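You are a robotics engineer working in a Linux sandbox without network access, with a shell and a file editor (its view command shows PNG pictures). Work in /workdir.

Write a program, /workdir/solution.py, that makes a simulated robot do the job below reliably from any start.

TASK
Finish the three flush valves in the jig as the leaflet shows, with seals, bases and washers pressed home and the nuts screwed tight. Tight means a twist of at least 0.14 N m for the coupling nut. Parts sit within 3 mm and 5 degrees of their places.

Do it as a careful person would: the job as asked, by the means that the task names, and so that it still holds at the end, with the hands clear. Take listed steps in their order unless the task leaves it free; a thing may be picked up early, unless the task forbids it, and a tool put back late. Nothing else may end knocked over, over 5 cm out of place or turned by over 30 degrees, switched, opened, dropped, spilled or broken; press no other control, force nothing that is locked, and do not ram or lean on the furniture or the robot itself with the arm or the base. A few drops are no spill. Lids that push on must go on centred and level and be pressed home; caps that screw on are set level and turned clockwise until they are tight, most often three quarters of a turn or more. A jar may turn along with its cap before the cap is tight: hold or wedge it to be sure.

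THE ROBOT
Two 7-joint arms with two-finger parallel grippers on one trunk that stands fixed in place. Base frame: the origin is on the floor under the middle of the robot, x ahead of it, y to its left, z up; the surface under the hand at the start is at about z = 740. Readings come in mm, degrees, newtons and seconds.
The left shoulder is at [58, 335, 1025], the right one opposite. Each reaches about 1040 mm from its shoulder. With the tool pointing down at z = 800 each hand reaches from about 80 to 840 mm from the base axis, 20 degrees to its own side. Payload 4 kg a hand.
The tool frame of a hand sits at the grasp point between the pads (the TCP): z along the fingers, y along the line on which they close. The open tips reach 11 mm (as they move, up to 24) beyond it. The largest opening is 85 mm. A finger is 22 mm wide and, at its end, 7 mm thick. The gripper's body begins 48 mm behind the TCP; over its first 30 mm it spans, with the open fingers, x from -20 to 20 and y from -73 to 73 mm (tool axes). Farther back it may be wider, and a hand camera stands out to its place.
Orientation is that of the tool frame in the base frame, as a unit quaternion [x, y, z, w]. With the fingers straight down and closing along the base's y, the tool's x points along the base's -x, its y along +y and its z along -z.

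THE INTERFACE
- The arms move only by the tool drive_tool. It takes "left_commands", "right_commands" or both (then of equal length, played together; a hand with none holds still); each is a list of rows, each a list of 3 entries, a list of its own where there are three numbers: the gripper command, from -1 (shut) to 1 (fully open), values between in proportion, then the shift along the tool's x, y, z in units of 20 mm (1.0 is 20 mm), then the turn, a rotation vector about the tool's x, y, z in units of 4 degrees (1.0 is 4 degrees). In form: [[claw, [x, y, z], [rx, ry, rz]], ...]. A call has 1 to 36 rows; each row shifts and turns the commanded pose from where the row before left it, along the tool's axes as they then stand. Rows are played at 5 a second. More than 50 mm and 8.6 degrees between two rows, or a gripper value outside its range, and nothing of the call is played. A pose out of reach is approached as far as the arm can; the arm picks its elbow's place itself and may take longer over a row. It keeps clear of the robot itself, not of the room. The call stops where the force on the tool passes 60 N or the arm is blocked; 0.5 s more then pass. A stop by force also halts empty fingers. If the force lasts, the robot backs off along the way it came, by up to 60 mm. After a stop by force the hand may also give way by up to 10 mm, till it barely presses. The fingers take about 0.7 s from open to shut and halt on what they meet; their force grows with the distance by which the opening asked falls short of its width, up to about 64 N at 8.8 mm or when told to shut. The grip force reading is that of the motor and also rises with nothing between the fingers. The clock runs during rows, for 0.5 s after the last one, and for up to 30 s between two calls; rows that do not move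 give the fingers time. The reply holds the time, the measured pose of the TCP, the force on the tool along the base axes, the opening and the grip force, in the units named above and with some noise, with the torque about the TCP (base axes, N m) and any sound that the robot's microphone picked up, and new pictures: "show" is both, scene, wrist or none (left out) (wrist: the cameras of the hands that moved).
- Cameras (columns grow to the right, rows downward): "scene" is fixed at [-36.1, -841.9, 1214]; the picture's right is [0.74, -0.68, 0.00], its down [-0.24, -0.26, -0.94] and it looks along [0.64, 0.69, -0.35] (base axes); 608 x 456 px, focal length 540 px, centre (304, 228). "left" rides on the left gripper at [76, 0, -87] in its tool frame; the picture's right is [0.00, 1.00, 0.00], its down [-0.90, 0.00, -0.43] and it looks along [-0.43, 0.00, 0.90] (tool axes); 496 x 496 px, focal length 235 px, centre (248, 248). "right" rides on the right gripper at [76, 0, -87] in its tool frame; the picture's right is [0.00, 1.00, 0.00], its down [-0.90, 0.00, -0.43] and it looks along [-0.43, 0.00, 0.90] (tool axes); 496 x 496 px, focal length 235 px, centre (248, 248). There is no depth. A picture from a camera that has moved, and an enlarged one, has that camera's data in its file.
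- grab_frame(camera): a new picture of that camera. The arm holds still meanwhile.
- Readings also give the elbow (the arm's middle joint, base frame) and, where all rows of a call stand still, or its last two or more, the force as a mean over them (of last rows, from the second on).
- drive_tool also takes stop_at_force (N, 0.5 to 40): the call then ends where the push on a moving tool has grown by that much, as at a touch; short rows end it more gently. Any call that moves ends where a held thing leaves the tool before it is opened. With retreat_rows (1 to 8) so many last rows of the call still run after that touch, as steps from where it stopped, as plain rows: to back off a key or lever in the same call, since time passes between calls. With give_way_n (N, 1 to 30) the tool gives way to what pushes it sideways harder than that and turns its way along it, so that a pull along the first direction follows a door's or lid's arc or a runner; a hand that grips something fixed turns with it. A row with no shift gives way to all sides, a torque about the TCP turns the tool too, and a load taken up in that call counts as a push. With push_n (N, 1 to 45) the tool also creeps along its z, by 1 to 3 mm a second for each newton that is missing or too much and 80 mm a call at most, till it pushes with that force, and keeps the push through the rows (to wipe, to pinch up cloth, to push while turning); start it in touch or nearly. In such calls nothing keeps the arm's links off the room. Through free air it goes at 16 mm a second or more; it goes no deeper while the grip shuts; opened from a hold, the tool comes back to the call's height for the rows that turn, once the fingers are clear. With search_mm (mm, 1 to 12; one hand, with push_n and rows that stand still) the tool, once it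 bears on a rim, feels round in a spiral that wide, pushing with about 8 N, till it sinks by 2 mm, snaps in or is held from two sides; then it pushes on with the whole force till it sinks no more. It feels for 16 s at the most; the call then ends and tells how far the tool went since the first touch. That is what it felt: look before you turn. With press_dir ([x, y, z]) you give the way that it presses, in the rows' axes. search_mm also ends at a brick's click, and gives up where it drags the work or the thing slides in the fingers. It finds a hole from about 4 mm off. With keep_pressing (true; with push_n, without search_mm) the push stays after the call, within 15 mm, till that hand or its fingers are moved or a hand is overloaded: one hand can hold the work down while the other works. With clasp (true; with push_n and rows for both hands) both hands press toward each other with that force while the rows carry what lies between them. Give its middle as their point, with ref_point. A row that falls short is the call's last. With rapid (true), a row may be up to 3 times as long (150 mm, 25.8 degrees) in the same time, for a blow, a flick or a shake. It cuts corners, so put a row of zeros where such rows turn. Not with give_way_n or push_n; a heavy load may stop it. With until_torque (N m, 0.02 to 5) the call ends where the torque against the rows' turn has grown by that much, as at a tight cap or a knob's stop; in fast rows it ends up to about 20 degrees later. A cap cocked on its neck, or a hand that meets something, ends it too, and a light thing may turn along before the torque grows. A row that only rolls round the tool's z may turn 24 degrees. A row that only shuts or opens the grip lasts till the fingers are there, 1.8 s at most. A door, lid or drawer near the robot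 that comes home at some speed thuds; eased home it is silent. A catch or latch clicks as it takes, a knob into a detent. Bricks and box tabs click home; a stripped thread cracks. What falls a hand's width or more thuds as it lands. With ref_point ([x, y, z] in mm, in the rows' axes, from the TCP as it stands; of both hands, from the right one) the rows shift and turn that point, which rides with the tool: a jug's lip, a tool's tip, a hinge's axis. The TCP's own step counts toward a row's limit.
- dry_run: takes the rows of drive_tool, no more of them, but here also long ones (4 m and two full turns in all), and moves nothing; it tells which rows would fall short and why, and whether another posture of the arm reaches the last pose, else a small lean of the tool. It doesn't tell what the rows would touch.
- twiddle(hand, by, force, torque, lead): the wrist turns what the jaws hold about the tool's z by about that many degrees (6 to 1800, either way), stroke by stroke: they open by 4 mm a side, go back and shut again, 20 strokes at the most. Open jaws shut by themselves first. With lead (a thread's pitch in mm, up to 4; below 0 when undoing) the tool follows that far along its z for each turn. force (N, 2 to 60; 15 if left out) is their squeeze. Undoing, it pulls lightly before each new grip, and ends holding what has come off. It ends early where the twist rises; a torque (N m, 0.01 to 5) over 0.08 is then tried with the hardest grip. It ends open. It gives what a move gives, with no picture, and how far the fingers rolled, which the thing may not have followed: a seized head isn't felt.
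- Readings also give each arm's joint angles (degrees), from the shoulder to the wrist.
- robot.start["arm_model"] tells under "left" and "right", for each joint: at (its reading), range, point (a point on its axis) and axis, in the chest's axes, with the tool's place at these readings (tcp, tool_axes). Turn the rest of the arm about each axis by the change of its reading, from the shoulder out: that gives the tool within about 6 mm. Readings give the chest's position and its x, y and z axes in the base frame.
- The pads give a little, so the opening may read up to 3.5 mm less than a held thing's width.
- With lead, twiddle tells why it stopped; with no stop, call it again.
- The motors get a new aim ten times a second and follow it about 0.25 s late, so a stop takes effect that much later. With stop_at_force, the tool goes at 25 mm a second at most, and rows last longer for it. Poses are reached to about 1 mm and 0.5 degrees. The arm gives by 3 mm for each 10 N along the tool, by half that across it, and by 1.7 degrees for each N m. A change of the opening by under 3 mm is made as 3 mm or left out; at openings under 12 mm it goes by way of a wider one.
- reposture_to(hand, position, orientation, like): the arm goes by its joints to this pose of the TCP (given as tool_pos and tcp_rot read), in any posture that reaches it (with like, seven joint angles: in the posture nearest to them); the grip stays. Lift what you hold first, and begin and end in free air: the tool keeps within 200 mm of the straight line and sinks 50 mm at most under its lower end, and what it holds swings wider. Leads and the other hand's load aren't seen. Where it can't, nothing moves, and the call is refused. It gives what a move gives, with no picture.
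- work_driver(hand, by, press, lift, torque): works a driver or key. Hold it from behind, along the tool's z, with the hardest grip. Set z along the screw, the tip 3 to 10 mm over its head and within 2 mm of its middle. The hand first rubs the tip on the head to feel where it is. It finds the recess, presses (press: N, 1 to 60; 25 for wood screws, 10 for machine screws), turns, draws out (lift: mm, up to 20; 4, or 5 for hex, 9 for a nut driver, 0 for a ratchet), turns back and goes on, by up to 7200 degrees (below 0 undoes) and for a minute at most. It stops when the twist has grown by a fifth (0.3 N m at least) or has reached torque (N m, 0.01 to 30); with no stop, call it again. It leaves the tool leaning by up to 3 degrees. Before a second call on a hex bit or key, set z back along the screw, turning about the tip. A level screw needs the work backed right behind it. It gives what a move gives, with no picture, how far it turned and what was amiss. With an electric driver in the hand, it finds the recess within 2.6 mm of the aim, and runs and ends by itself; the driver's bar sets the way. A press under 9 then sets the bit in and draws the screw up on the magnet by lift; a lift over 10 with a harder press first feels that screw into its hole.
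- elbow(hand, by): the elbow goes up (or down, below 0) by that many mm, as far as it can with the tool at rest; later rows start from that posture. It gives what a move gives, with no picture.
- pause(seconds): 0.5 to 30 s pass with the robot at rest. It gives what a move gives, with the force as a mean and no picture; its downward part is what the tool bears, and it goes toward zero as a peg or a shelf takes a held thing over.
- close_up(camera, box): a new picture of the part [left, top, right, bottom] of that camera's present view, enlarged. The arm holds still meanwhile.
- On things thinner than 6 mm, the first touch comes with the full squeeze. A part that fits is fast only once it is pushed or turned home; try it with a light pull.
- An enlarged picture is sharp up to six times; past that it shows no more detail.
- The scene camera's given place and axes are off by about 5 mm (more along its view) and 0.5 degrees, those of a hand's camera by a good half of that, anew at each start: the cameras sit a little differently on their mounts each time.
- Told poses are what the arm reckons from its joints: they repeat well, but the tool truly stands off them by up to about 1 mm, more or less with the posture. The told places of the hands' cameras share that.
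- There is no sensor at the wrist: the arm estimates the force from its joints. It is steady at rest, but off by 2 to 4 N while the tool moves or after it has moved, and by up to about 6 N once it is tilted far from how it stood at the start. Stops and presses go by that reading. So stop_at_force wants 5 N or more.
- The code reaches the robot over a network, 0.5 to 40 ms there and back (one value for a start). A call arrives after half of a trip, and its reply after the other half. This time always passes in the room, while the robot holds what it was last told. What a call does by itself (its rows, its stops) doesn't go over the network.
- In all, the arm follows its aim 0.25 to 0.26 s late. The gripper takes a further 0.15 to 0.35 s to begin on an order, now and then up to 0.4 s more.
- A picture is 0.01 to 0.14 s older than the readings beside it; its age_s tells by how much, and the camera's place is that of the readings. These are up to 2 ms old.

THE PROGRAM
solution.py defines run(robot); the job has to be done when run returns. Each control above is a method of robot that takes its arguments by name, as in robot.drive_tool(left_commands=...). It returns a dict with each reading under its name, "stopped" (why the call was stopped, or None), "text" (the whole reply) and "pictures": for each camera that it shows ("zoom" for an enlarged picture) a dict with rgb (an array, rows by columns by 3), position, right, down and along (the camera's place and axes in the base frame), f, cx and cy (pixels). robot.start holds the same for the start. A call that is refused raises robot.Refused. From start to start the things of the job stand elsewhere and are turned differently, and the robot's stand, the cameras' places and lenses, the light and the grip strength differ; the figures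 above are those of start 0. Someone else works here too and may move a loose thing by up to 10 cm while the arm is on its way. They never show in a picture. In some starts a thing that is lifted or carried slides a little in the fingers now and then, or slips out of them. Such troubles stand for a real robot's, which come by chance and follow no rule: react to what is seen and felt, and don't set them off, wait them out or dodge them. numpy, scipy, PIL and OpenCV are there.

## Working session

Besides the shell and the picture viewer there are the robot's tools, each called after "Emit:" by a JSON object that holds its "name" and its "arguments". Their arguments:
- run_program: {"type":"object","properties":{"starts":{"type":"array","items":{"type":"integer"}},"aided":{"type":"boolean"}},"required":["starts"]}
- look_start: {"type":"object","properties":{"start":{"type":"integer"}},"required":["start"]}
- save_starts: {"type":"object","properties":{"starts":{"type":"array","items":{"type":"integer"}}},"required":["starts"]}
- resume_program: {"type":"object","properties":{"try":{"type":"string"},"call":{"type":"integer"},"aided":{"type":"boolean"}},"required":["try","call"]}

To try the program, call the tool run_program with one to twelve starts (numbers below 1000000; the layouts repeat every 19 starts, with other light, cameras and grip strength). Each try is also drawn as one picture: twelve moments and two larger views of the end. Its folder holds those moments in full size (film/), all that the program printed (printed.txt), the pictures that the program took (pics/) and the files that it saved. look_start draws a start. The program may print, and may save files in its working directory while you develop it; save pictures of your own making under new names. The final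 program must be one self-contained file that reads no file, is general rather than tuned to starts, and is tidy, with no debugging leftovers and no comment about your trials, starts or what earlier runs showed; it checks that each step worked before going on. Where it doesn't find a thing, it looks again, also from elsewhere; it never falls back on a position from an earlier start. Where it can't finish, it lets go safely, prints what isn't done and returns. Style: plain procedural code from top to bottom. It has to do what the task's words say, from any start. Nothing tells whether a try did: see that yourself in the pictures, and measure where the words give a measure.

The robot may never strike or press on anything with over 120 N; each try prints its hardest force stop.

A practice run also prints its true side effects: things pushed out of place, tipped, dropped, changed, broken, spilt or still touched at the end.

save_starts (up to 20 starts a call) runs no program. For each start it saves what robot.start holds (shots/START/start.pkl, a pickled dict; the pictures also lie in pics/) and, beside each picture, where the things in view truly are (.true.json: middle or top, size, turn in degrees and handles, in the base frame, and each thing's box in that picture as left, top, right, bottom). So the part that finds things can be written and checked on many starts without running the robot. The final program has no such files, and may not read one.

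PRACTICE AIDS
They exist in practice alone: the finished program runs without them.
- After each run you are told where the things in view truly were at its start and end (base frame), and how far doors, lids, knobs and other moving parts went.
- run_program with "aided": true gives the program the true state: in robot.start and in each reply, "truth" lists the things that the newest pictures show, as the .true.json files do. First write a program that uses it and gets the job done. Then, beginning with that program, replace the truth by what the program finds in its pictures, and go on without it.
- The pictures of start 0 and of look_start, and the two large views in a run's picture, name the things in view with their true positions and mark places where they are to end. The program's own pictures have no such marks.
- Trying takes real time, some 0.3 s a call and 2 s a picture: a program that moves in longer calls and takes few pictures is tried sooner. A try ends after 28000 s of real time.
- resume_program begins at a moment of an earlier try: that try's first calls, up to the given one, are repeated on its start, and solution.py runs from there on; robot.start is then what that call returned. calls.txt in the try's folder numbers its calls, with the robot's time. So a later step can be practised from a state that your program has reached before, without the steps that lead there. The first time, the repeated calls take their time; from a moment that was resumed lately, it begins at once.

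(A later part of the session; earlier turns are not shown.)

Emit:
{"name": "run_program", "arguments": {"starts": [100,101,102,103,104,105,106,107,108,109,110,111]}}

```text
start 100: the program ran to its end; ended at 1563 s after 824 calls; force stops 0; side effects: none; picture: runs/043_start100/film.png
truly, at the start (base frame, mm): unsealed flush valve middle [449.0, 485.0, 776.0], turned -91.0 degrees; unsealed flush valve middle [461.0, 374.0, 776.0], turned -88.0 degrees; unsealed flush valve middle [473.0, 263.0, 776.0], turned -85.0 degrees; orange seal middle [348.0, -258.0, 761.0], turned -102.0 degrees; valve base middle [700.0, -365.0, 782.0], turned -56.0 degrees; rubber washer middle [436.0, -278.0, 759.0], turned -102.0 degrees; coupling nut middle [378.0, -98.0, 750.0], turned -163.0 degrees; orange seal middle [325.0, -364.0, 761.0], turned -102.0 degrees; valve base middle [687.0, -12.0, 782.0], turned -60.0 degrees; rubber washer middle [412.0, -383.0, 759.0], turned -102.0 degrees; coupling nut middle [700.0, -220.0, 750.0], turned -22.0 degrees; orange seal middle [301.0, -469.0, 761.0], turned -102.0 degrees; valve base middle [624.0, -548.0, 782.0], turned -39.0 degrees; rubber washer middle [389.0, -489.0, 759.0], turned -102.0 degrees; coupling nut middle [591.0, -310.0, 750.0], turned 20.0 degrees; seal board middle [369.0, -373.0, 752.0], turned -102.0 degrees
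truly, at the end (base frame, mm): unsealed flush valve middle [499.0, 135.0, 910.0], turned 180.0 degrees; unsealed flush valve middle [499.0, 30.0, 910.0], turned -179.0 degrees; unsealed flush valve middle [500.0, -75.0, 909.0], turned 178.0 degrees; valve base middle [500.0, 29.0, 1003.0], turned -58.0 degrees; coupling nut middle [500.0, -75.0, 1042.0], turned -98.0 degrees; coupling nut middle [500.0, 134.0, 1043.0], turned -1.0 degrees; valve base middle [500.0, -75.0, 1003.0], turned -43.0 degrees; rubber washer middle [500.0, -75.0, 999.0], turned -165.0 degrees; seal board middle [369.0, -373.0, 752.0], turned -102.0 degrees; unsealed valve stem middle [499.0, 135.0, 896.0], slid to -0.5 (shut 0.0, open -32.0); unsealed valve stem middle [500.0, -75.0, 896.0], slid to -0.3 (shut 0.0, open -32.0); leaflet middle [786.0, 455.0, 873.0], turned -98.0 degrees
truly, parts that move: unsealed valve stem slides from 0 (shut) to -32 (open) mm: -0 at the start, -32 to 0.8 on the way, -0.3 at the end
Trouble: the valve does not go down into its cup
Trouble: the left hand was stopped on its way
All three valves are finished.
steps done 23 real 2336 s

start 101: the program ran to its end; ended at 1520 s after 833 calls; force stops 0; side effects: none; picture: runs/043_start101/film.png
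truly, at the start (base frame, mm): unsealed flush valve middle [499.0, 585.0, 776.0], turned -91.0 degrees; unsealed flush valve middle [511.0, 474.0, 776.0], turned -88.0 degrees; unsealed flush valve middle [523.0, 363.0, 776.0], turned -85.0 degrees; orange seal middle [350.0, -102.0, 761.0], turned -90.0 degrees; valve base middle [719.0, 92.0, 782.0], turned 177.0 degrees; rubber washer middle [440.0, -102.0, 759.0], turned -90.0 degrees; coupling nut middle [440.0, 118.0, 750.0], turned 30.0 degrees; orange seal middle [350.0, -210.0, 761.0], turned -90.0 degrees; valve base middle [587.0, -227.0, 782.0], turned -79.0 degrees; rubber washer middle [440.0, -210.0, 759.0], turned -90.0 degrees; coupling nut middle [600.0, -105.0, 750.0], turned 82.0 degrees; orange seal middle [350.0, -318.0, 761.0], turned -90.0 degrees; valve base middle [550.0, -364.0, 782.0], turned -101.0 degrees; rubber washer middle [440.0, -318.0, 759.0], turned -90.0 degrees; coupling nut middle [447.0, -437.0, 750.0], turned -133.0 degrees; seal board middle [395.0, -210.0, 752.0], turned -90.0 degrees
truly, at the end (base frame, mm): unsealed flush valve middle [550.0, 235.0, 909.0], turned -179.0 degrees; valve base middle [550.0, 235.0, 1003.0], turned -170.0 degrees; coupling nut middle [550.0, 25.0, 1042.0], turned 46.0 degrees; coupling nut middle [550.0, 236.0, 1042.0], turned -142.0 degrees; unsealed valve stem middle [550.0, 235.0, 896.0], slid to -0.3 (shut 0.0, open -32.0); unsealed valve stem middle [550.0, 130.0, 897.0], slid to -0.3 (shut 0.0, open -32.0); seal board middle [395.0, -210.0, 752.0], turned -90.0 degrees; leaflet middle [772.0, 462.0, 873.0], turned -80.0 degrees
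truly, parts that move: unsealed valve stem slides from 0 (shut) to -32 (open) mm: -0 at the start, -32 to 0.1 on the way, -0.3 at the end
All three valves are finished.
steps done 23 real 2367 s

start 102: the program ran to its end; ended at 1507 s after 802 calls; force stops 0; side effects: none; picture: runs/043_start102/film.png
truly, at the start (base frame, mm): unsealed flush valve middle [499.0, 435.0, 776.0], turned -91.0 degrees; unsealed flush valve middle [511.0, 324.0, 776.0], turned -88.0 degrees; unsealed flush valve middle [523.0, 213.0, 776.0], turned -85.0 degrees; orange seal middle [358.0, -233.0, 761.0], turned -90.0 degrees; valve base middle [711.0, -163.0, 782.0], turned -8.0 degrees; rubber washer middle [448.0, -233.0, 759.0], turned -90.0 degrees; coupling nut middle [534.0, -399.0, 750.0], turned 87.0 degrees; orange seal middle [358.0, -341.0, 761.0], turned -90.0 degrees; valve base middle [759.0, -292.0, 782.0], turned 55.0 degrees; rubber washer middle [448.0, -341.0, 759.0], turned -90.0 degrees; coupling nut middle [396.0, -108.0, 750.0], turned 18.0 degrees; orange seal middle [357.0, -449.0, 761.0], turned -90.0 degrees; valve base middle [689.0, -436.0, 782.0], turned 165.0 degrees; rubber washer middle [447.0, -449.0, 759.0], turned -90.0 degrees; coupling nut middle [544.0, -522.0, 750.0], turned -58.0 degrees; seal board middle [403.0, -341.0, 752.0], turned -90.0 degrees
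truly, at the end (base frame, mm): unsealed flush valve middle [549.0, 85.0, 910.0], turned -180.0 degrees; unsealed flush valve middle [550.0, -20.0, 909.0], turned 180.0 degrees; unsealed flush valve middle [549.0, -125.0, 910.0], turned 179.0 degrees; valve base middle [550.0, 84.0, 1003.0], turned -12.0 degrees; rubber washer middle [550.0, 84.0, 999.0], turned -163.0 degrees; coupling nut middle [551.0, -21.0, 1042.0], turned 109.0 degrees; valve base middle [550.0, -20.0, 1003.0], turned 59.0 degrees; rubber washer middle [550.0, -20.0, 999.0], turned -154.0 degrees; coupling nut middle [550.0, -126.0, 1043.0], turned 89.0 degrees; valve base middle [550.0, -126.0, 1003.0], turned 167.0 degrees; rubber washer middle [549.0, -126.0, 999.0], turned -159.0 degrees; seal board middle [403.0, -341.0, 752.0], turned -90.0 degrees; unsealed valve stem middle [549.0, -125.0, 896.0], slid to -0.5 (shut 0.0, open -32.0); unsealed valve stem middle [549.0, 85.0, 897.0], slid to -0.5 (shut 0.0, open -32.0)
truly, parts that move: unsealed valve stem slides from 0 (shut) to -32 (open) mm: -0 at the start, -32 to 0.5 on the way, -0.5 at the end
All three valves are finished.
steps done 23 real 2329 s

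start 103: the program ran to its end; ended at 1460 s after 794 calls; force stops 0; side effects: none; picture: runs/043_start103/film.png
truly, at the start (base frame, mm): unsealed flush valve middle [549.0, 435.0, 776.0], turned -91.0 degrees; unsealed flush valve middle [561.0, 324.0, 776.0], turned -88.0 degrees; unsealed flush valve middle [573.0, 213.0, 776.0], turned -85.0 degrees; orange seal middle [380.0, -160.0, 761.0], turned -86.0 degrees; valve base middle [775.0, -181.0, 782.0], turned 157.0 degrees; rubber washer middle [470.0, -153.0, 759.0], turned -86.0 degrees; orange seal middle [388.0, -268.0, 761.0], turned -86.0 degrees; valve base middle [727.0, -312.0, 782.0], turned -15.0 degrees; rubber washer middle [478.0, -261.0, 759.0], turned -86.0 degrees; coupling nut middle [629.0, -260.0, 750.0], turned 163.0 degrees; orange seal middle [396.0, -376.0, 761.0], turned -86.0 degrees; valve base middle [768.0, -438.0, 782.0], turned -86.0 degrees; rubber washer middle [486.0, -369.0, 759.0], turned -86.0 degrees; coupling nut middle [776.0, -578.0, 750.0], turned -153.0 degrees; unsealed valve stem middle [561.0, 212.0, 775.0], slid to -0.0 (shut 0.0, open -32.0); seal board middle [433.0, -265.0, 752.0], turned -86.0 degrees
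truly, at the end (base frame, mm): unsealed flush valve middle [599.0, 85.0, 910.0], turned -180.0 degrees; unsealed flush valve middle [599.0, -20.0, 910.0], turned 180.0 degrees; unsealed flush valve middle [600.0, -125.0, 909.0], turned 179.0 degrees; valve base middle [599.0, 85.0, 1003.0], turned 157.0 degrees; rubber washer middle [599.0, 85.0, 999.0], turned -161.0 degrees; coupling nut middle [599.0, -20.0, 1043.0], turned -38.0 degrees; valve base middle [599.0, -20.0, 1003.0], turned -19.0 degrees; rubber washer middle [599.0, -20.0, 999.0], turned -163.0 degrees; coupling nut middle [599.0, -124.0, 1042.0], turned -175.0 degrees; valve base middle [599.0, -125.0, 1003.0], turned -83.0 degrees; rubber washer middle [599.0, -125.0, 999.0], turned -157.0 degrees; coupling nut middle [599.0, 85.0, 1043.0], turned -133.0 degrees; seal board middle [433.0, -264.0, 752.0], turned -86.0 degrees; unsealed valve stem middle [600.0, -125.0, 896.0], slid to -0.3 (shut 0.0, open -32.0); unsealed valve stem middle [598.0, 85.0, 896.0], slid to -0.6 (shut 0.0, open -32.0)
truly, parts that move: unsealed valve stem slides from 0 (shut) to -32 (open) mm: -0 at the start, -32 to 0.1 on the way, -0.6 at the end
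All three valves are finished.
steps done 23 real 2248 s

start 104: the program ran to its end; ended at 2978 s after 1392 calls; force stops 0; side effects: none; picture: runs/043_start104/film.png
truly, at the start (base frame, mm): unsealed flush valve middle [449.0, 585.0, 776.0], turned -91.0 degrees; unsealed flush valve middle [461.0, 474.0, 776.0], turned -88.0 degrees; unsealed flush valve middle [473.0, 363.0, 776.0], turned -85.0 degrees; orange seal middle [287.0, -132.0, 761.0], turned -88.0 degrees; valve base middle [656.0, 59.0, 782.0], turned -107.0 degrees; rubber washer middle [377.0, -128.0, 759.0], turned -88.0 degrees; coupling nut middle [379.0, 10.0, 750.0], turned -27.0 degrees; orange seal middle [291.0, -240.0, 761.0], turned -88.0 degrees; valve base middle [661.0, -149.0, 782.0], turned 125.0 degrees; rubber washer middle [381.0, -236.0, 759.0], turned -88.0 degrees; coupling nut middle [544.0, -94.0, 750.0], turned -63.0 degrees; orange seal middle [295.0, -347.0, 761.0], turned -88.0 degrees; valve base middle [523.0, -331.0, 782.0], turned -22.0 degrees; rubber washer middle [384.0, -344.0, 759.0], turned -88.0 degrees; coupling nut middle [747.0, -252.0, 750.0], turned 6.0 degrees; unsealed valve stem middle [461.0, 362.0, 775.0], slid to -0.0 (shut 0.0, open -32.0)
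truly, at the end (base frame, mm): unsealed flush valve middle [500.0, 235.0, 909.0], turned -178.0 degrees; unsealed flush valve middle [501.0, 130.0, 910.0], turned -171.0 degrees; unsealed flush valve middle [500.0, 25.0, 909.0], turned -180.0 degrees; valve base middle [500.0, 234.0, 1003.0], turned -121.0 degrees; rubber washer middle [500.0, 234.0, 999.0], turned 27.0 degrees; coupling nut middle [500.0, 25.0, 1042.0], turned -31.0 degrees; orange seal middle [508.0, 132.0, 987.0], turned 156.0 degrees; valve base middle [510.0, 132.0, 1004.0], turned -178.0 degrees; rubber washer middle [510.0, 132.0, 1000.0], turned 81.0 degrees; coupling nut middle [514.0, 133.0, 1043.0], turned 4.0 degrees; valve base middle [500.0, 25.0, 1003.0], turned -54.0 degrees; rubber washer middle [500.0, 25.0, 999.0], turned -179.0 degrees; coupling nut middle [747.0, -252.0, 750.0], turned 6.0 degrees; unsealed valve stem middle [500.0, 235.0, 896.0], slid to -0.3 (shut 0.0, open -32.0); unsealed valve stem middle [500.0, 130.0, 897.0], slid to -0.1 (shut 0.0, open -32.0); leaflet middle [719.0, 505.0, 873.0], turned -81.0 degrees
truly, parts that move: unsealed valve stem slides from 0 (shut) to -32 (open) mm: -0 at the start, -32 to 0.4 on the way, -0.1 at the end
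Something came loose in the middle valve and was not heard to snap back.
Trouble: the nut on the middle valve does not get tight
Trouble: the nut on the middle valve does not get tight
Trouble: the nut on the middle valve does not get tight
Trouble: the nut on the middle valve does not get tight
Trouble: the nut on the middle valve does not get tight
Trouble: the nut on the middle valve does not get tight
Trouble: the nut on the middle valve does not get tight
Trouble: the nut on the middle valve does not get tight
Not done: screwing the nut onto the middle valve; setting the middle valve straight; screwing the nut onto the left valve; setting the left valve straight.
steps done 20 real 5905 s

start 105: the program ran to its end; ended at 1510 s after 799 calls; force stops 0; side effects: none; picture: runs/043_start105/film.png
truly, at the start (base frame, mm): unsealed flush valve middle [449.0, 485.0, 776.0], turned -91.0 degrees; unsealed flush valve middle [461.0, 374.0, 776.0], turned -88.0 degrees; unsealed flush valve middle [473.0, 263.0, 776.0], turned -85.0 degrees; orange seal middle [296.0, -207.0, 761.0], turned -92.0 degrees; valve base middle [687.0, -24.0, 782.0], turned -68.0 degrees; rubber washer middle [386.0, -211.0, 759.0], turned -92.0 degrees; coupling nut middle [382.0, -21.0, 750.0], turned 62.0 degrees; orange seal middle [292.0, -315.0, 761.0], turned -92.0 degrees; valve base middle [526.0, -255.0, 782.0], turned -79.0 degrees; rubber washer middle [382.0, -318.0, 759.0], turned -92.0 degrees; coupling nut middle [781.0, -362.0, 750.0], turned 53.0 degrees; orange seal middle [288.0, -423.0, 761.0], turned -92.0 degrees; valve base middle [547.0, -432.0, 782.0], turned -65.0 degrees; rubber washer middle [378.0, -426.0, 759.0], turned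 -92.0 degrees; coupling nut middle [626.0, -188.0, 750.0], turned -113.0 degrees; unsealed valve stem middle [461.0, 262.0, 775.0], slid to -0.0 (shut 0.0, open -32.0)
truly, at the end (base frame, mm): unsealed flush valve middle [499.0, 135.0, 910.0], turned 178.0 degrees; unsealed flush valve middle [500.0, 30.0, 909.0], turned 179.0 degrees; unsealed flush valve middle [500.0, -75.0, 909.0], turned 180.0 degrees; valve base middle [500.0, 135.0, 1003.0], turned -71.0 degrees; coupling nut middle [500.0, -74.0, 1042.0], turned 95.0 degrees; valve base middle [500.0, 31.0, 1003.0], turned -100.0 degrees; valve base middle [500.0, -74.0, 1003.0], turned -71.0 degrees; coupling nut middle [500.0, 31.0, 1042.0], turned -94.0 degrees; unsealed valve stem middle [499.0, 135.0, 897.0], slid to -0.4 (shut 0.0, open -32.0); seal board middle [337.0, -317.0, 752.0], turned -92.0 degrees; unsealed valve stem middle [500.0, -75.0, 896.0], slid to -0.3 (shut 0.0, open -32.0)
truly, parts that move: unsealed valve stem slides from 0 (shut) to -32 (open) mm: -0 at the start, -32 to 0.1 on the way, -0.3 at the end
All three valves are finished.
steps done 23 real 2248 s

start 106: the program ran to its end; ended at 1518 s after 792 calls; force stops 0; side effects: none; picture: runs/043_start106/film.png
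truly, at the start (base frame, mm): unsealed flush valve middle [499.0, 385.0, 776.0], turned -91.0 degrees; unsealed flush valve middle [511.0, 274.0, 776.0], turned -88.0 degrees; unsealed flush valve middle [523.0, 163.0, 776.0], turned -85.0 degrees; orange seal middle [344.0, -349.0, 761.0], turned -87.0 degrees; valve base middle [745.0, -212.0, 782.0], turned 14.0 degrees; rubber washer middle [434.0, -345.0, 759.0], turned -87.0 degrees; coupling nut middle [424.0, -11.0, 750.0], turned 156.0 degrees; orange seal middle [349.0, -457.0, 761.0], turned -87.0 degrees; valve base middle [672.0, -435.0, 782.0], turned -57.0 degrees; rubber washer middle [439.0, -452.0, 759.0], turned -87.0 degrees; coupling nut middle [538.0, -368.0, 750.0], turned -105.0 degrees; orange seal middle [354.0, -564.0, 761.0], turned -87.0 degrees; valve base middle [668.0, -599.0, 782.0], turned -93.0 degrees; rubber washer middle [443.0, -560.0, 759.0], turned -87.0 degrees; coupling nut middle [539.0, -550.0, 750.0], turned -76.0 degrees; seal board middle [394.0, -455.0, 752.0], turned -87.0 degrees
truly, at the end (base frame, mm): unsealed flush valve middle [549.0, 35.0, 910.0], turned 177.0 degrees; unsealed flush valve middle [550.0, -70.0, 909.0], turned 180.0 degrees; unsealed flush valve middle [550.0, -175.0, 909.0], turned 180.0 degrees; valve base middle [550.0, 35.0, 1003.0], turned 8.0 degrees; rubber washer middle [550.0, 35.0, 999.0], turned -165.0 degrees; coupling nut middle [550.0, -174.0, 1042.0], turned 177.0 degrees; valve base middle [550.0, -70.0, 1003.0], turned -58.0 degrees; rubber washer middle [550.0, -70.0, 999.0], turned -162.0 degrees; coupling nut middle [550.0, -70.0, 1042.0], turned -85.0 degrees; valve base middle [550.0, -175.0, 1003.0], turned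 -89.0 degrees; rubber washer middle [550.0, -175.0, 999.0], turned -156.0 degrees; coupling nut middle [550.0, 35.0, 1043.0], turned -61.0 degrees; unsealed valve stem middle [550.0, -175.0, 896.0], slid to -0.3 (shut 0.0, open -32.0); seal board middle [394.0, -454.0, 752.0], turned -87.0 degrees; unsealed valve stem middle [550.0, -70.0, 896.0], slid to -0.4 (shut 0.0, open -32.0)
truly, parts that move: unsealed valve stem slides from 0 (shut) to -32 (open) mm: -0 at the start, -32 to 0.2 on the way, -0.4 at the end
All three valves are finished.
steps done 23 real 2295 s

start 107: the program ran to its end; ended at 1522 s after 811 calls; force stops 0; side effects: none; picture: runs/043_start107/film.png
truly, at the start (base frame, mm): unsealed flush valve middle [449.0, 435.0, 776.0], turned -91.0 degrees; unsealed flush valve middle [461.0, 324.0, 776.0], turned -88.0 degrees; unsealed flush valve middle [473.0, 213.0, 776.0], turned -85.0 degrees; orange seal middle [292.0, -246.0, 761.0], turned -87.0 degrees; valve base middle [373.0, -50.0, 782.0], turned -180.0 degrees; rubber washer middle [382.0, -241.0, 759.0], turned -87.0 degrees; coupling nut middle [327.0, -607.0, 750.0], turned 22.0 degrees; orange seal middle [299.0, -354.0, 761.0], turned -87.0 degrees; valve base middle [698.0, -83.0, 782.0], turned 51.0 degrees; rubber washer middle [389.0, -349.0, 759.0], turned -87.0 degrees; coupling nut middle [562.0, -347.0, 750.0], turned -88.0 degrees; orange seal middle [305.0, -462.0, 761.0], turned -87.0 degrees; valve base middle [688.0, -220.0, 782.0], turned -128.0 degrees; rubber washer middle [395.0, -457.0, 759.0], turned -87.0 degrees; coupling nut middle [591.0, -438.0, 750.0], turned 57.0 degrees; seal board middle [344.0, -352.0,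 752.0], turned -87.0 degrees
truly, at the end (base frame, mm): unsealed flush valve middle [499.0, 85.0, 909.0], turned 179.0 degrees; unsealed flush valve middle [500.0, -20.0, 909.0], turned -180.0 degrees; unsealed flush valve middle [499.0, -125.0, 910.0], turned -179.0 degrees; valve base middle [500.0, 85.0, 1003.0], turned -153.0 degrees; rubber washer middle [500.0, 85.0, 999.0], turned 10.0 degrees; valve base middle [500.0, -20.0, 1003.0], turned 48.0 degrees; rubber washer middle [500.0, -20.0, 999.0], turned -163.0 degrees; coupling nut middle [500.0, -126.0, 1043.0], turned -69.0 degrees; valve base middle [500.0, -126.0, 1003.0], turned -126.0 degrees; rubber washer middle [500.0, -126.0, 999.0], turned -160.0 degrees; coupling nut middle [500.0, -21.0, 1042.0], turned 74.0 degrees; seal board middle [344.0, -352.0, 752.0], turned -87.0 degrees; unsealed valve stem middle [499.0, -125.0, 897.0], slid to -0.4 (shut 0.0, open -32.0); unsealed valve stem middle [499.0, 85.0, 896.0], slid to -0.4 (shut 0.0, open -32.0)
truly, parts that move: unsealed valve stem slides from 0 (shut) to -32 (open) mm: -0 at the start, -32 to 0.1 on the way, -0.4 at the end
All three valves are finished.
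steps done 23 real 2293 s

start 108: the program ran to its end; ended at 1493 s after 799 calls; force stops 0; side effects: none; picture: runs/043_start108/film.png
truly, at the start (base frame, mm): unsealed flush valve middle [549.0, 485.0, 776.0], turned -91.0 degrees; unsealed flush valve middle [561.0, 374.0, 776.0], turned -88.0 degrees; unsealed flush valve middle [573.0, 263.0, 776.0], turned -85.0 degrees; orange seal middle [389.0, -222.0, 761.0], turned -89.0 degrees; valve base middle [598.0, -215.0, 782.0], turned -87.0 degrees; rubber washer middle [479.0, -220.0, 759.0], turned -89.0 degrees; coupling nut middle [773.0, 20.0, 750.0], turned -81.0 degrees; orange seal middle [391.0, -330.0, 761.0], turned -89.0 degrees; valve base middle [420.0, -68.0, 782.0], turned 65.0 degrees; rubber washer middle [481.0, -328.0, 759.0], turned -89.0 degrees; coupling nut middle [612.0, -352.0, 750.0], turned -85.0 degrees; orange seal middle [393.0, -438.0, 761.0], turned -89.0 degrees; valve base middle [720.0, -392.0, 782.0], turned 138.0 degrees; rubber washer middle [483.0, -436.0, 759.0], turned -89.0 degrees; coupling nut middle [602.0, -487.0, 750.0], turned 104.0 degrees; seal board middle [436.0, -329.0, 752.0], turned -89.0 degrees
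truly, at the end (base frame, mm): unsealed flush valve middle [599.0, 135.0, 910.0], turned -179.0 degrees; unsealed flush valve middle [600.0, 30.0, 909.0], turned 179.0 degrees; unsealed flush valve middle [600.0, -75.0, 909.0], turned 178.0 degrees; valve base middle [601.0, 30.0, 1003.0], turned -84.0 degrees; rubber washer middle [601.0, 30.0, 999.0], turned 14.0 degrees; coupling nut middle [600.0, -75.0, 1042.0], turned -112.0 degrees; valve base middle [600.0, 135.0, 1003.0], turned 90.0 degrees; rubber washer middle [600.0, 135.0, 999.0], turned 171.0 degrees; coupling nut middle [602.0, 30.0, 1042.0], turned -66.0 degrees; valve base middle [600.0, -75.0, 1003.0], turned 137.0 degrees; rubber washer middle [600.0, -75.0, 999.0], turned -162.0 degrees; coupling nut middle [601.0, 135.0, 1043.0], turned 118.0 degrees; seal board middle [436.0, -329.0, 752.0], turned -89.0 degrees; unsealed valve stem middle [599.0, 135.0, 897.0], slid to -0.4 (shut 0.0, open -32.0)
truly, parts that move: unsealed valve stem slides from 0 (shut) to -32 (open) mm: -0 at the start, -32 to 0.1 on the way, -0.4 at the end
Trouble: the washer cannot be made out in the right hand
All three valves are finished.
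steps done 23 real 2247 s

start 109: the program ran to its end; ended at 1668 s after 862 calls; force stops 0; side effects: none; picture: runs/043_start109/film.png
truly, at the start (base frame, mm): unsealed flush valve middle [449.0, 385.0, 776.0], turned -91.0 degrees; unsealed flush valve middle [461.0, 274.0, 776.0], turned -88.0 degrees; unsealed flush valve middle [473.0, 163.0, 776.0], turned -85.0 degrees; orange seal middle [302.0, -329.0, 761.0], turned -93.0 degrees; valve base middle [325.0, -153.0, 782.0], turned 0.0 degrees; rubber washer middle [392.0, -334.0, 759.0], turned -93.0 degrees; coupling nut middle [346.0, -32.0, 750.0], turned -65.0 degrees; orange seal middle [296.0, -437.0, 761.0], turned -93.0 degrees; valve base middle [556.0, -490.0, 782.0], turned -172.0 degrees; rubber washer middle [386.0, -442.0, 759.0], turned -93.0 degrees; coupling nut middle [517.0, -332.0, 750.0], turned -58.0 degrees; orange seal middle [290.0, -545.0, 761.0], turned -93.0 degrees; valve base middle [799.0, -481.0, 782.0], turned -103.0 degrees; rubber washer middle [379.0, -550.0, 759.0], turned -93.0 degrees; coupling nut middle [533.0, -637.0, 750.0], turned -174.0 degrees; unsealed valve stem middle [461.0, 162.0, 775.0], slid to -0.0 (shut 0.0, open -32.0)
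truly, at the end (base frame, mm): unsealed flush valve middle [500.0, 35.0, 909.0], turned 179.0 degrees; unsealed flush valve middle [500.0, -70.0, 909.0], turned 179.0 degrees; unsealed flush valve middle [498.0, -175.0, 910.0], turned -180.0 degrees; valve base middle [500.0, 35.0, 1003.0], turned 77.0 degrees; rubber washer middle [500.0, 35.0, 999.0], turned 16.0 degrees; coupling nut middle [498.0, -175.0, 1043.0], turned -21.0 degrees; valve base middle [500.0, -70.0, 1003.0], turned -171.0 degrees; coupling nut middle [501.0, -70.0, 1042.0], turned -57.0 degrees; valve base middle [498.0, -175.0, 1003.0], turned -107.0 degrees; rubber washer middle [500.0, -70.0, 999.0], turned 180.0 degrees; coupling nut middle [500.0, 35.0, 1042.0], turned -158.0 degrees; unsealed valve stem middle [498.0, -175.0, 896.0], slid to -0.7 (shut 0.0, open -32.0); seal board middle [340.0, -440.0, 752.0], turned -93.0 degrees; unsealed valve stem middle [500.0, -70.0, 896.0], slid to -0.3 (shut 0.0, open -32.0); leaflet middle [767.0, 318.0, 873.0], turned -80.0 degrees
truly, parts that move: unsealed valve stem slides from 0 (shut) to -32 (open) mm: -0 at the start, -32 to 0.2 on the way, -0.3 at the end
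Trouble: the washer cannot be made out in the right hand
Trouble: the washer cannot be made out in the right hand
All three valves are finished.
steps done 23 real 2422 s

start 110: the program ran to its end; ended at 1492 s after 815 calls; force stops 0; side effects: none; picture: runs/043_start110/film.png
truly, at the start (base frame, mm): unsealed flush valve middle [599.0, 485.0, 776.0], turned -91.0 degrees; unsealed flush valve middle [611.0, 374.0, 776.0], turned -88.0 degrees; unsealed flush valve middle [623.0, 263.0, 776.0], turned -85.0 degrees; orange seal middle [445.0, -188.0, 761.0], turned -88.0 degrees; valve base middle [815.0, -34.0, 782.0], turned -149.0 degrees; rubber washer middle [535.0, -185.0, 759.0], turned -88.0 degrees; coupling nut middle [636.0, -222.0, 750.0], turned 10.0 degrees; orange seal middle [450.0, -296.0, 761.0], turned -88.0 degrees; valve base middle [649.0, -338.0, 782.0], turned 13.0 degrees; rubber washer middle [540.0, -293.0, 759.0], turned -88.0 degrees; coupling nut middle [946.0, -437.0, 750.0], turned 42.0 degrees; orange seal middle [454.0, -404.0, 761.0], turned -88.0 degrees; valve base middle [467.0, -536.0, 782.0], turned 88.0 degrees; rubber washer middle [544.0, -401.0, 759.0], turned -88.0 degrees; coupling nut middle [672.0, -447.0, 750.0], turned -65.0 degrees; seal board middle [495.0, -295.0, 752.0], turned -88.0 degrees
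truly, at the end (base frame, mm): unsealed flush valve middle [649.0, 135.0, 910.0], turned 180.0 degrees; unsealed flush valve middle [650.0, 30.0, 909.0], turned 180.0 degrees; unsealed flush valve middle [650.0, -75.0, 909.0], turned 180.0 degrees; orange seal middle [650.0, 136.0, 987.0], turned -24.0 degrees; valve base middle [650.0, 136.0, 1003.0], turned -173.0 degrees; rubber washer middle [650.0, 31.0, 999.0], turned 16.0 degrees; coupling nut middle [651.0, -75.0, 1042.0], turned 31.0 degrees; orange seal middle [650.0, 31.0, 987.0], turned -133.0 degrees; valve base middle [650.0, 31.0, 1003.0], turned 8.0 degrees; rubber washer middle [650.0, 136.0, 999.0], turned -155.0 degrees; coupling nut middle [650.0, 136.0, 1043.0], turned 66.0 degrees; orange seal middle [650.0, -75.0, 987.0], turned -113.0 degrees; valve base middle [650.0, -75.0, 1003.0], turned 89.0 degrees; rubber washer middle [650.0, -75.0, 999.0], turned -161.0 degrees; coupling nut middle [650.0, 31.0, 1042.0], turned -48.0 degrees; seal board middle [495.0, -294.0, 752.0], turned -88.0 degrees
truly, parts that move: unsealed valve stem slides from 0 (shut) to -32 (open) mm: -0 at the start, -32 to 0.4 on the way, -0.5 at the end
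Trouble: the washer cannot be made out in the right hand
All three valves are finished.
steps done 23 real 2240 s

start 111: the program ran to its end; ended at 1216 s after 641 calls; force stops 0; side effects: none; picture: runs/043_start111/film.png
truly, at the start (base frame, mm): unsealed flush valve middle [599.0, 485.0, 776.0], turned -91.0 degrees; unsealed flush valve middle [611.0, 374.0, 776.0], turned -88.0 degrees; unsealed flush valve middle [623.0, 263.0, 776.0], turned -85.0 degrees; orange seal middle [434.0, -217.0, 761.0], turned -89.0 degrees; valve base middle [685.0, -253.0, 782.0], turned 117.0 degrees; rubber washer middle [524.0, -215.0, 759.0], turned -89.0 degrees; coupling nut middle [457.0, -69.0, 750.0], turned -179.0 degrees; orange seal middle [436.0, -325.0, 761.0], turned -89.0 degrees; valve base middle [820.0, -273.0, 782.0], turned 102.0 degrees; rubber washer middle [526.0, -323.0, 759.0], turned -89.0 degrees; coupling nut middle [553.0, 29.0, 750.0], turned -22.0 degrees; orange seal middle [438.0, -433.0, 761.0], turned -89.0 degrees; valve base middle [739.0, -542.0, 782.0], turned -141.0 degrees; rubber washer middle [528.0, -431.0, 759.0], turned -89.0 degrees; coupling nut middle [720.0, -400.0, 750.0], turned -114.0 degrees; seal board middle [481.0, -324.0, 752.0], turned -89.0 degrees
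truly, at the end (base frame, mm): unsealed flush valve middle [649.0, 135.0, 910.0], turned -178.0 degrees; unsealed flush valve middle [649.0, 30.0, 910.0], turned -177.0 degrees; unsealed flush valve middle [650.0, -75.0, 909.0], turned -180.0 degrees; orange seal middle [649.0, 135.0, 987.0], turned -13.0 degrees; valve base middle [1064.0, 118.0, 774.0], turned 153.0 degrees; rubber washer middle [524.0, -215.0, 759.0], turned -89.0 degrees; coupling nut middle [457.0, -69.0, 750.0], turned -179.0 degrees; orange seal middle [650.0, 30.0, 987.0], turned -134.0 degrees; valve base middle [649.0, 135.0, 1003.0], turned 87.0 degrees; rubber washer middle [526.0, -323.0, 759.0], turned -89.0 degrees; coupling nut middle [553.0, 29.0, 750.0], turned -22.0 degrees; orange seal middle [650.0, -76.0, 987.0], turned -114.0 degrees; valve base middle [650.0, 30.0, 1003.0], turned -136.0 degrees; rubber washer middle [528.0, -431.0, 759.0], turned -89.0 degrees; coupling nut middle [720.0, -400.0, 750.0], turned -114.0 degrees; seal board middle [481.0, -324.0, 752.0], turned -89.0 degrees
truly, parts that move: unsealed valve stem slides from 0 (shut) to -32 (open) mm: -0 at the start, -32 to 0.1 on the way, -0.3 at the end
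Trouble: the right hand was stopped on its way
Trouble: no base can be found within reach
Trouble: no base can be found within reach
Trouble: no base can be found within reach
Trouble: no base can be found within reach
Trouble: no base can be found within reach
Trouble: no base can be found within reach
Trouble: no base can be found within reach
Trouble: no base can be found within reach
Not done: pressing the base onto the right valve; pressing the washer onto the left valve; pressing the washer onto the middle valve; pressing the washer onto the right valve; screwing the nut onto the right valve; setting the right valve straight; screwing the nut onto the middle valve; setting the middle valve straight; screwing the nut onto the left valve; setting the left valve straight.
steps done 14 real 1362 s
```

```bash
cd /workdir; ls runs | tail -15; wc -l src/*.py; cat lg.sh; cat mk.sh
```

```text
042_start28
042_start47
042_start9
043_start100
043_start101
043_start102
043_start103
043_start104
043_start105
043_start106
043_start107
043_start108
043_start109
043_start110
043_start111
  145 src/a_head.py
  167 src/b_arm.py
  194 src/c_move.py
  243 src/d_see.py
  291 src/e_find.py
  709 src/f_steps.py
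  110 src/z_debug.py
 1859 total
#!/bin/bash
# lg.sh RUN FROMCALL TOCALL
grep -v "\]  far \|  plan \|stock \|leans " runs/$1/log.txt | awk -F'[][|]' -v a=${2:-0} -v b=${3:-99999} '{if($2+0>=a && $2+0<=b)print}' | sed -e 's/aim- \[[^]]*\] //' -e 's/ q \[.*//' -e 's/|[0-9]*\]/]/' -e 's/  */ /g' -e 's/\[ /[/g' -e 's/ \]/]/g' | sed -e "s/; the commanded.*got//" -e "s/the force on the tool changed by as much as was asked/touch/" | cut -c1-${4:-200}
#!/bin/bash
# ./mk.sh [state.pkl] [extra files]
cat src/[a-x]_*.py src/z_debug.py > solution.py
for f in "$@"; do
  case $f in
    *.pkl) python3 -c "import sys,zlib,base64;print('STATE=%r'%base64.b64encode(zlib.compress(open('$f','rb').read())))" >> solution.py;;
    *) cat $f >> solution.py;;
  esac
done
python3 -m py_compile solution.py
```

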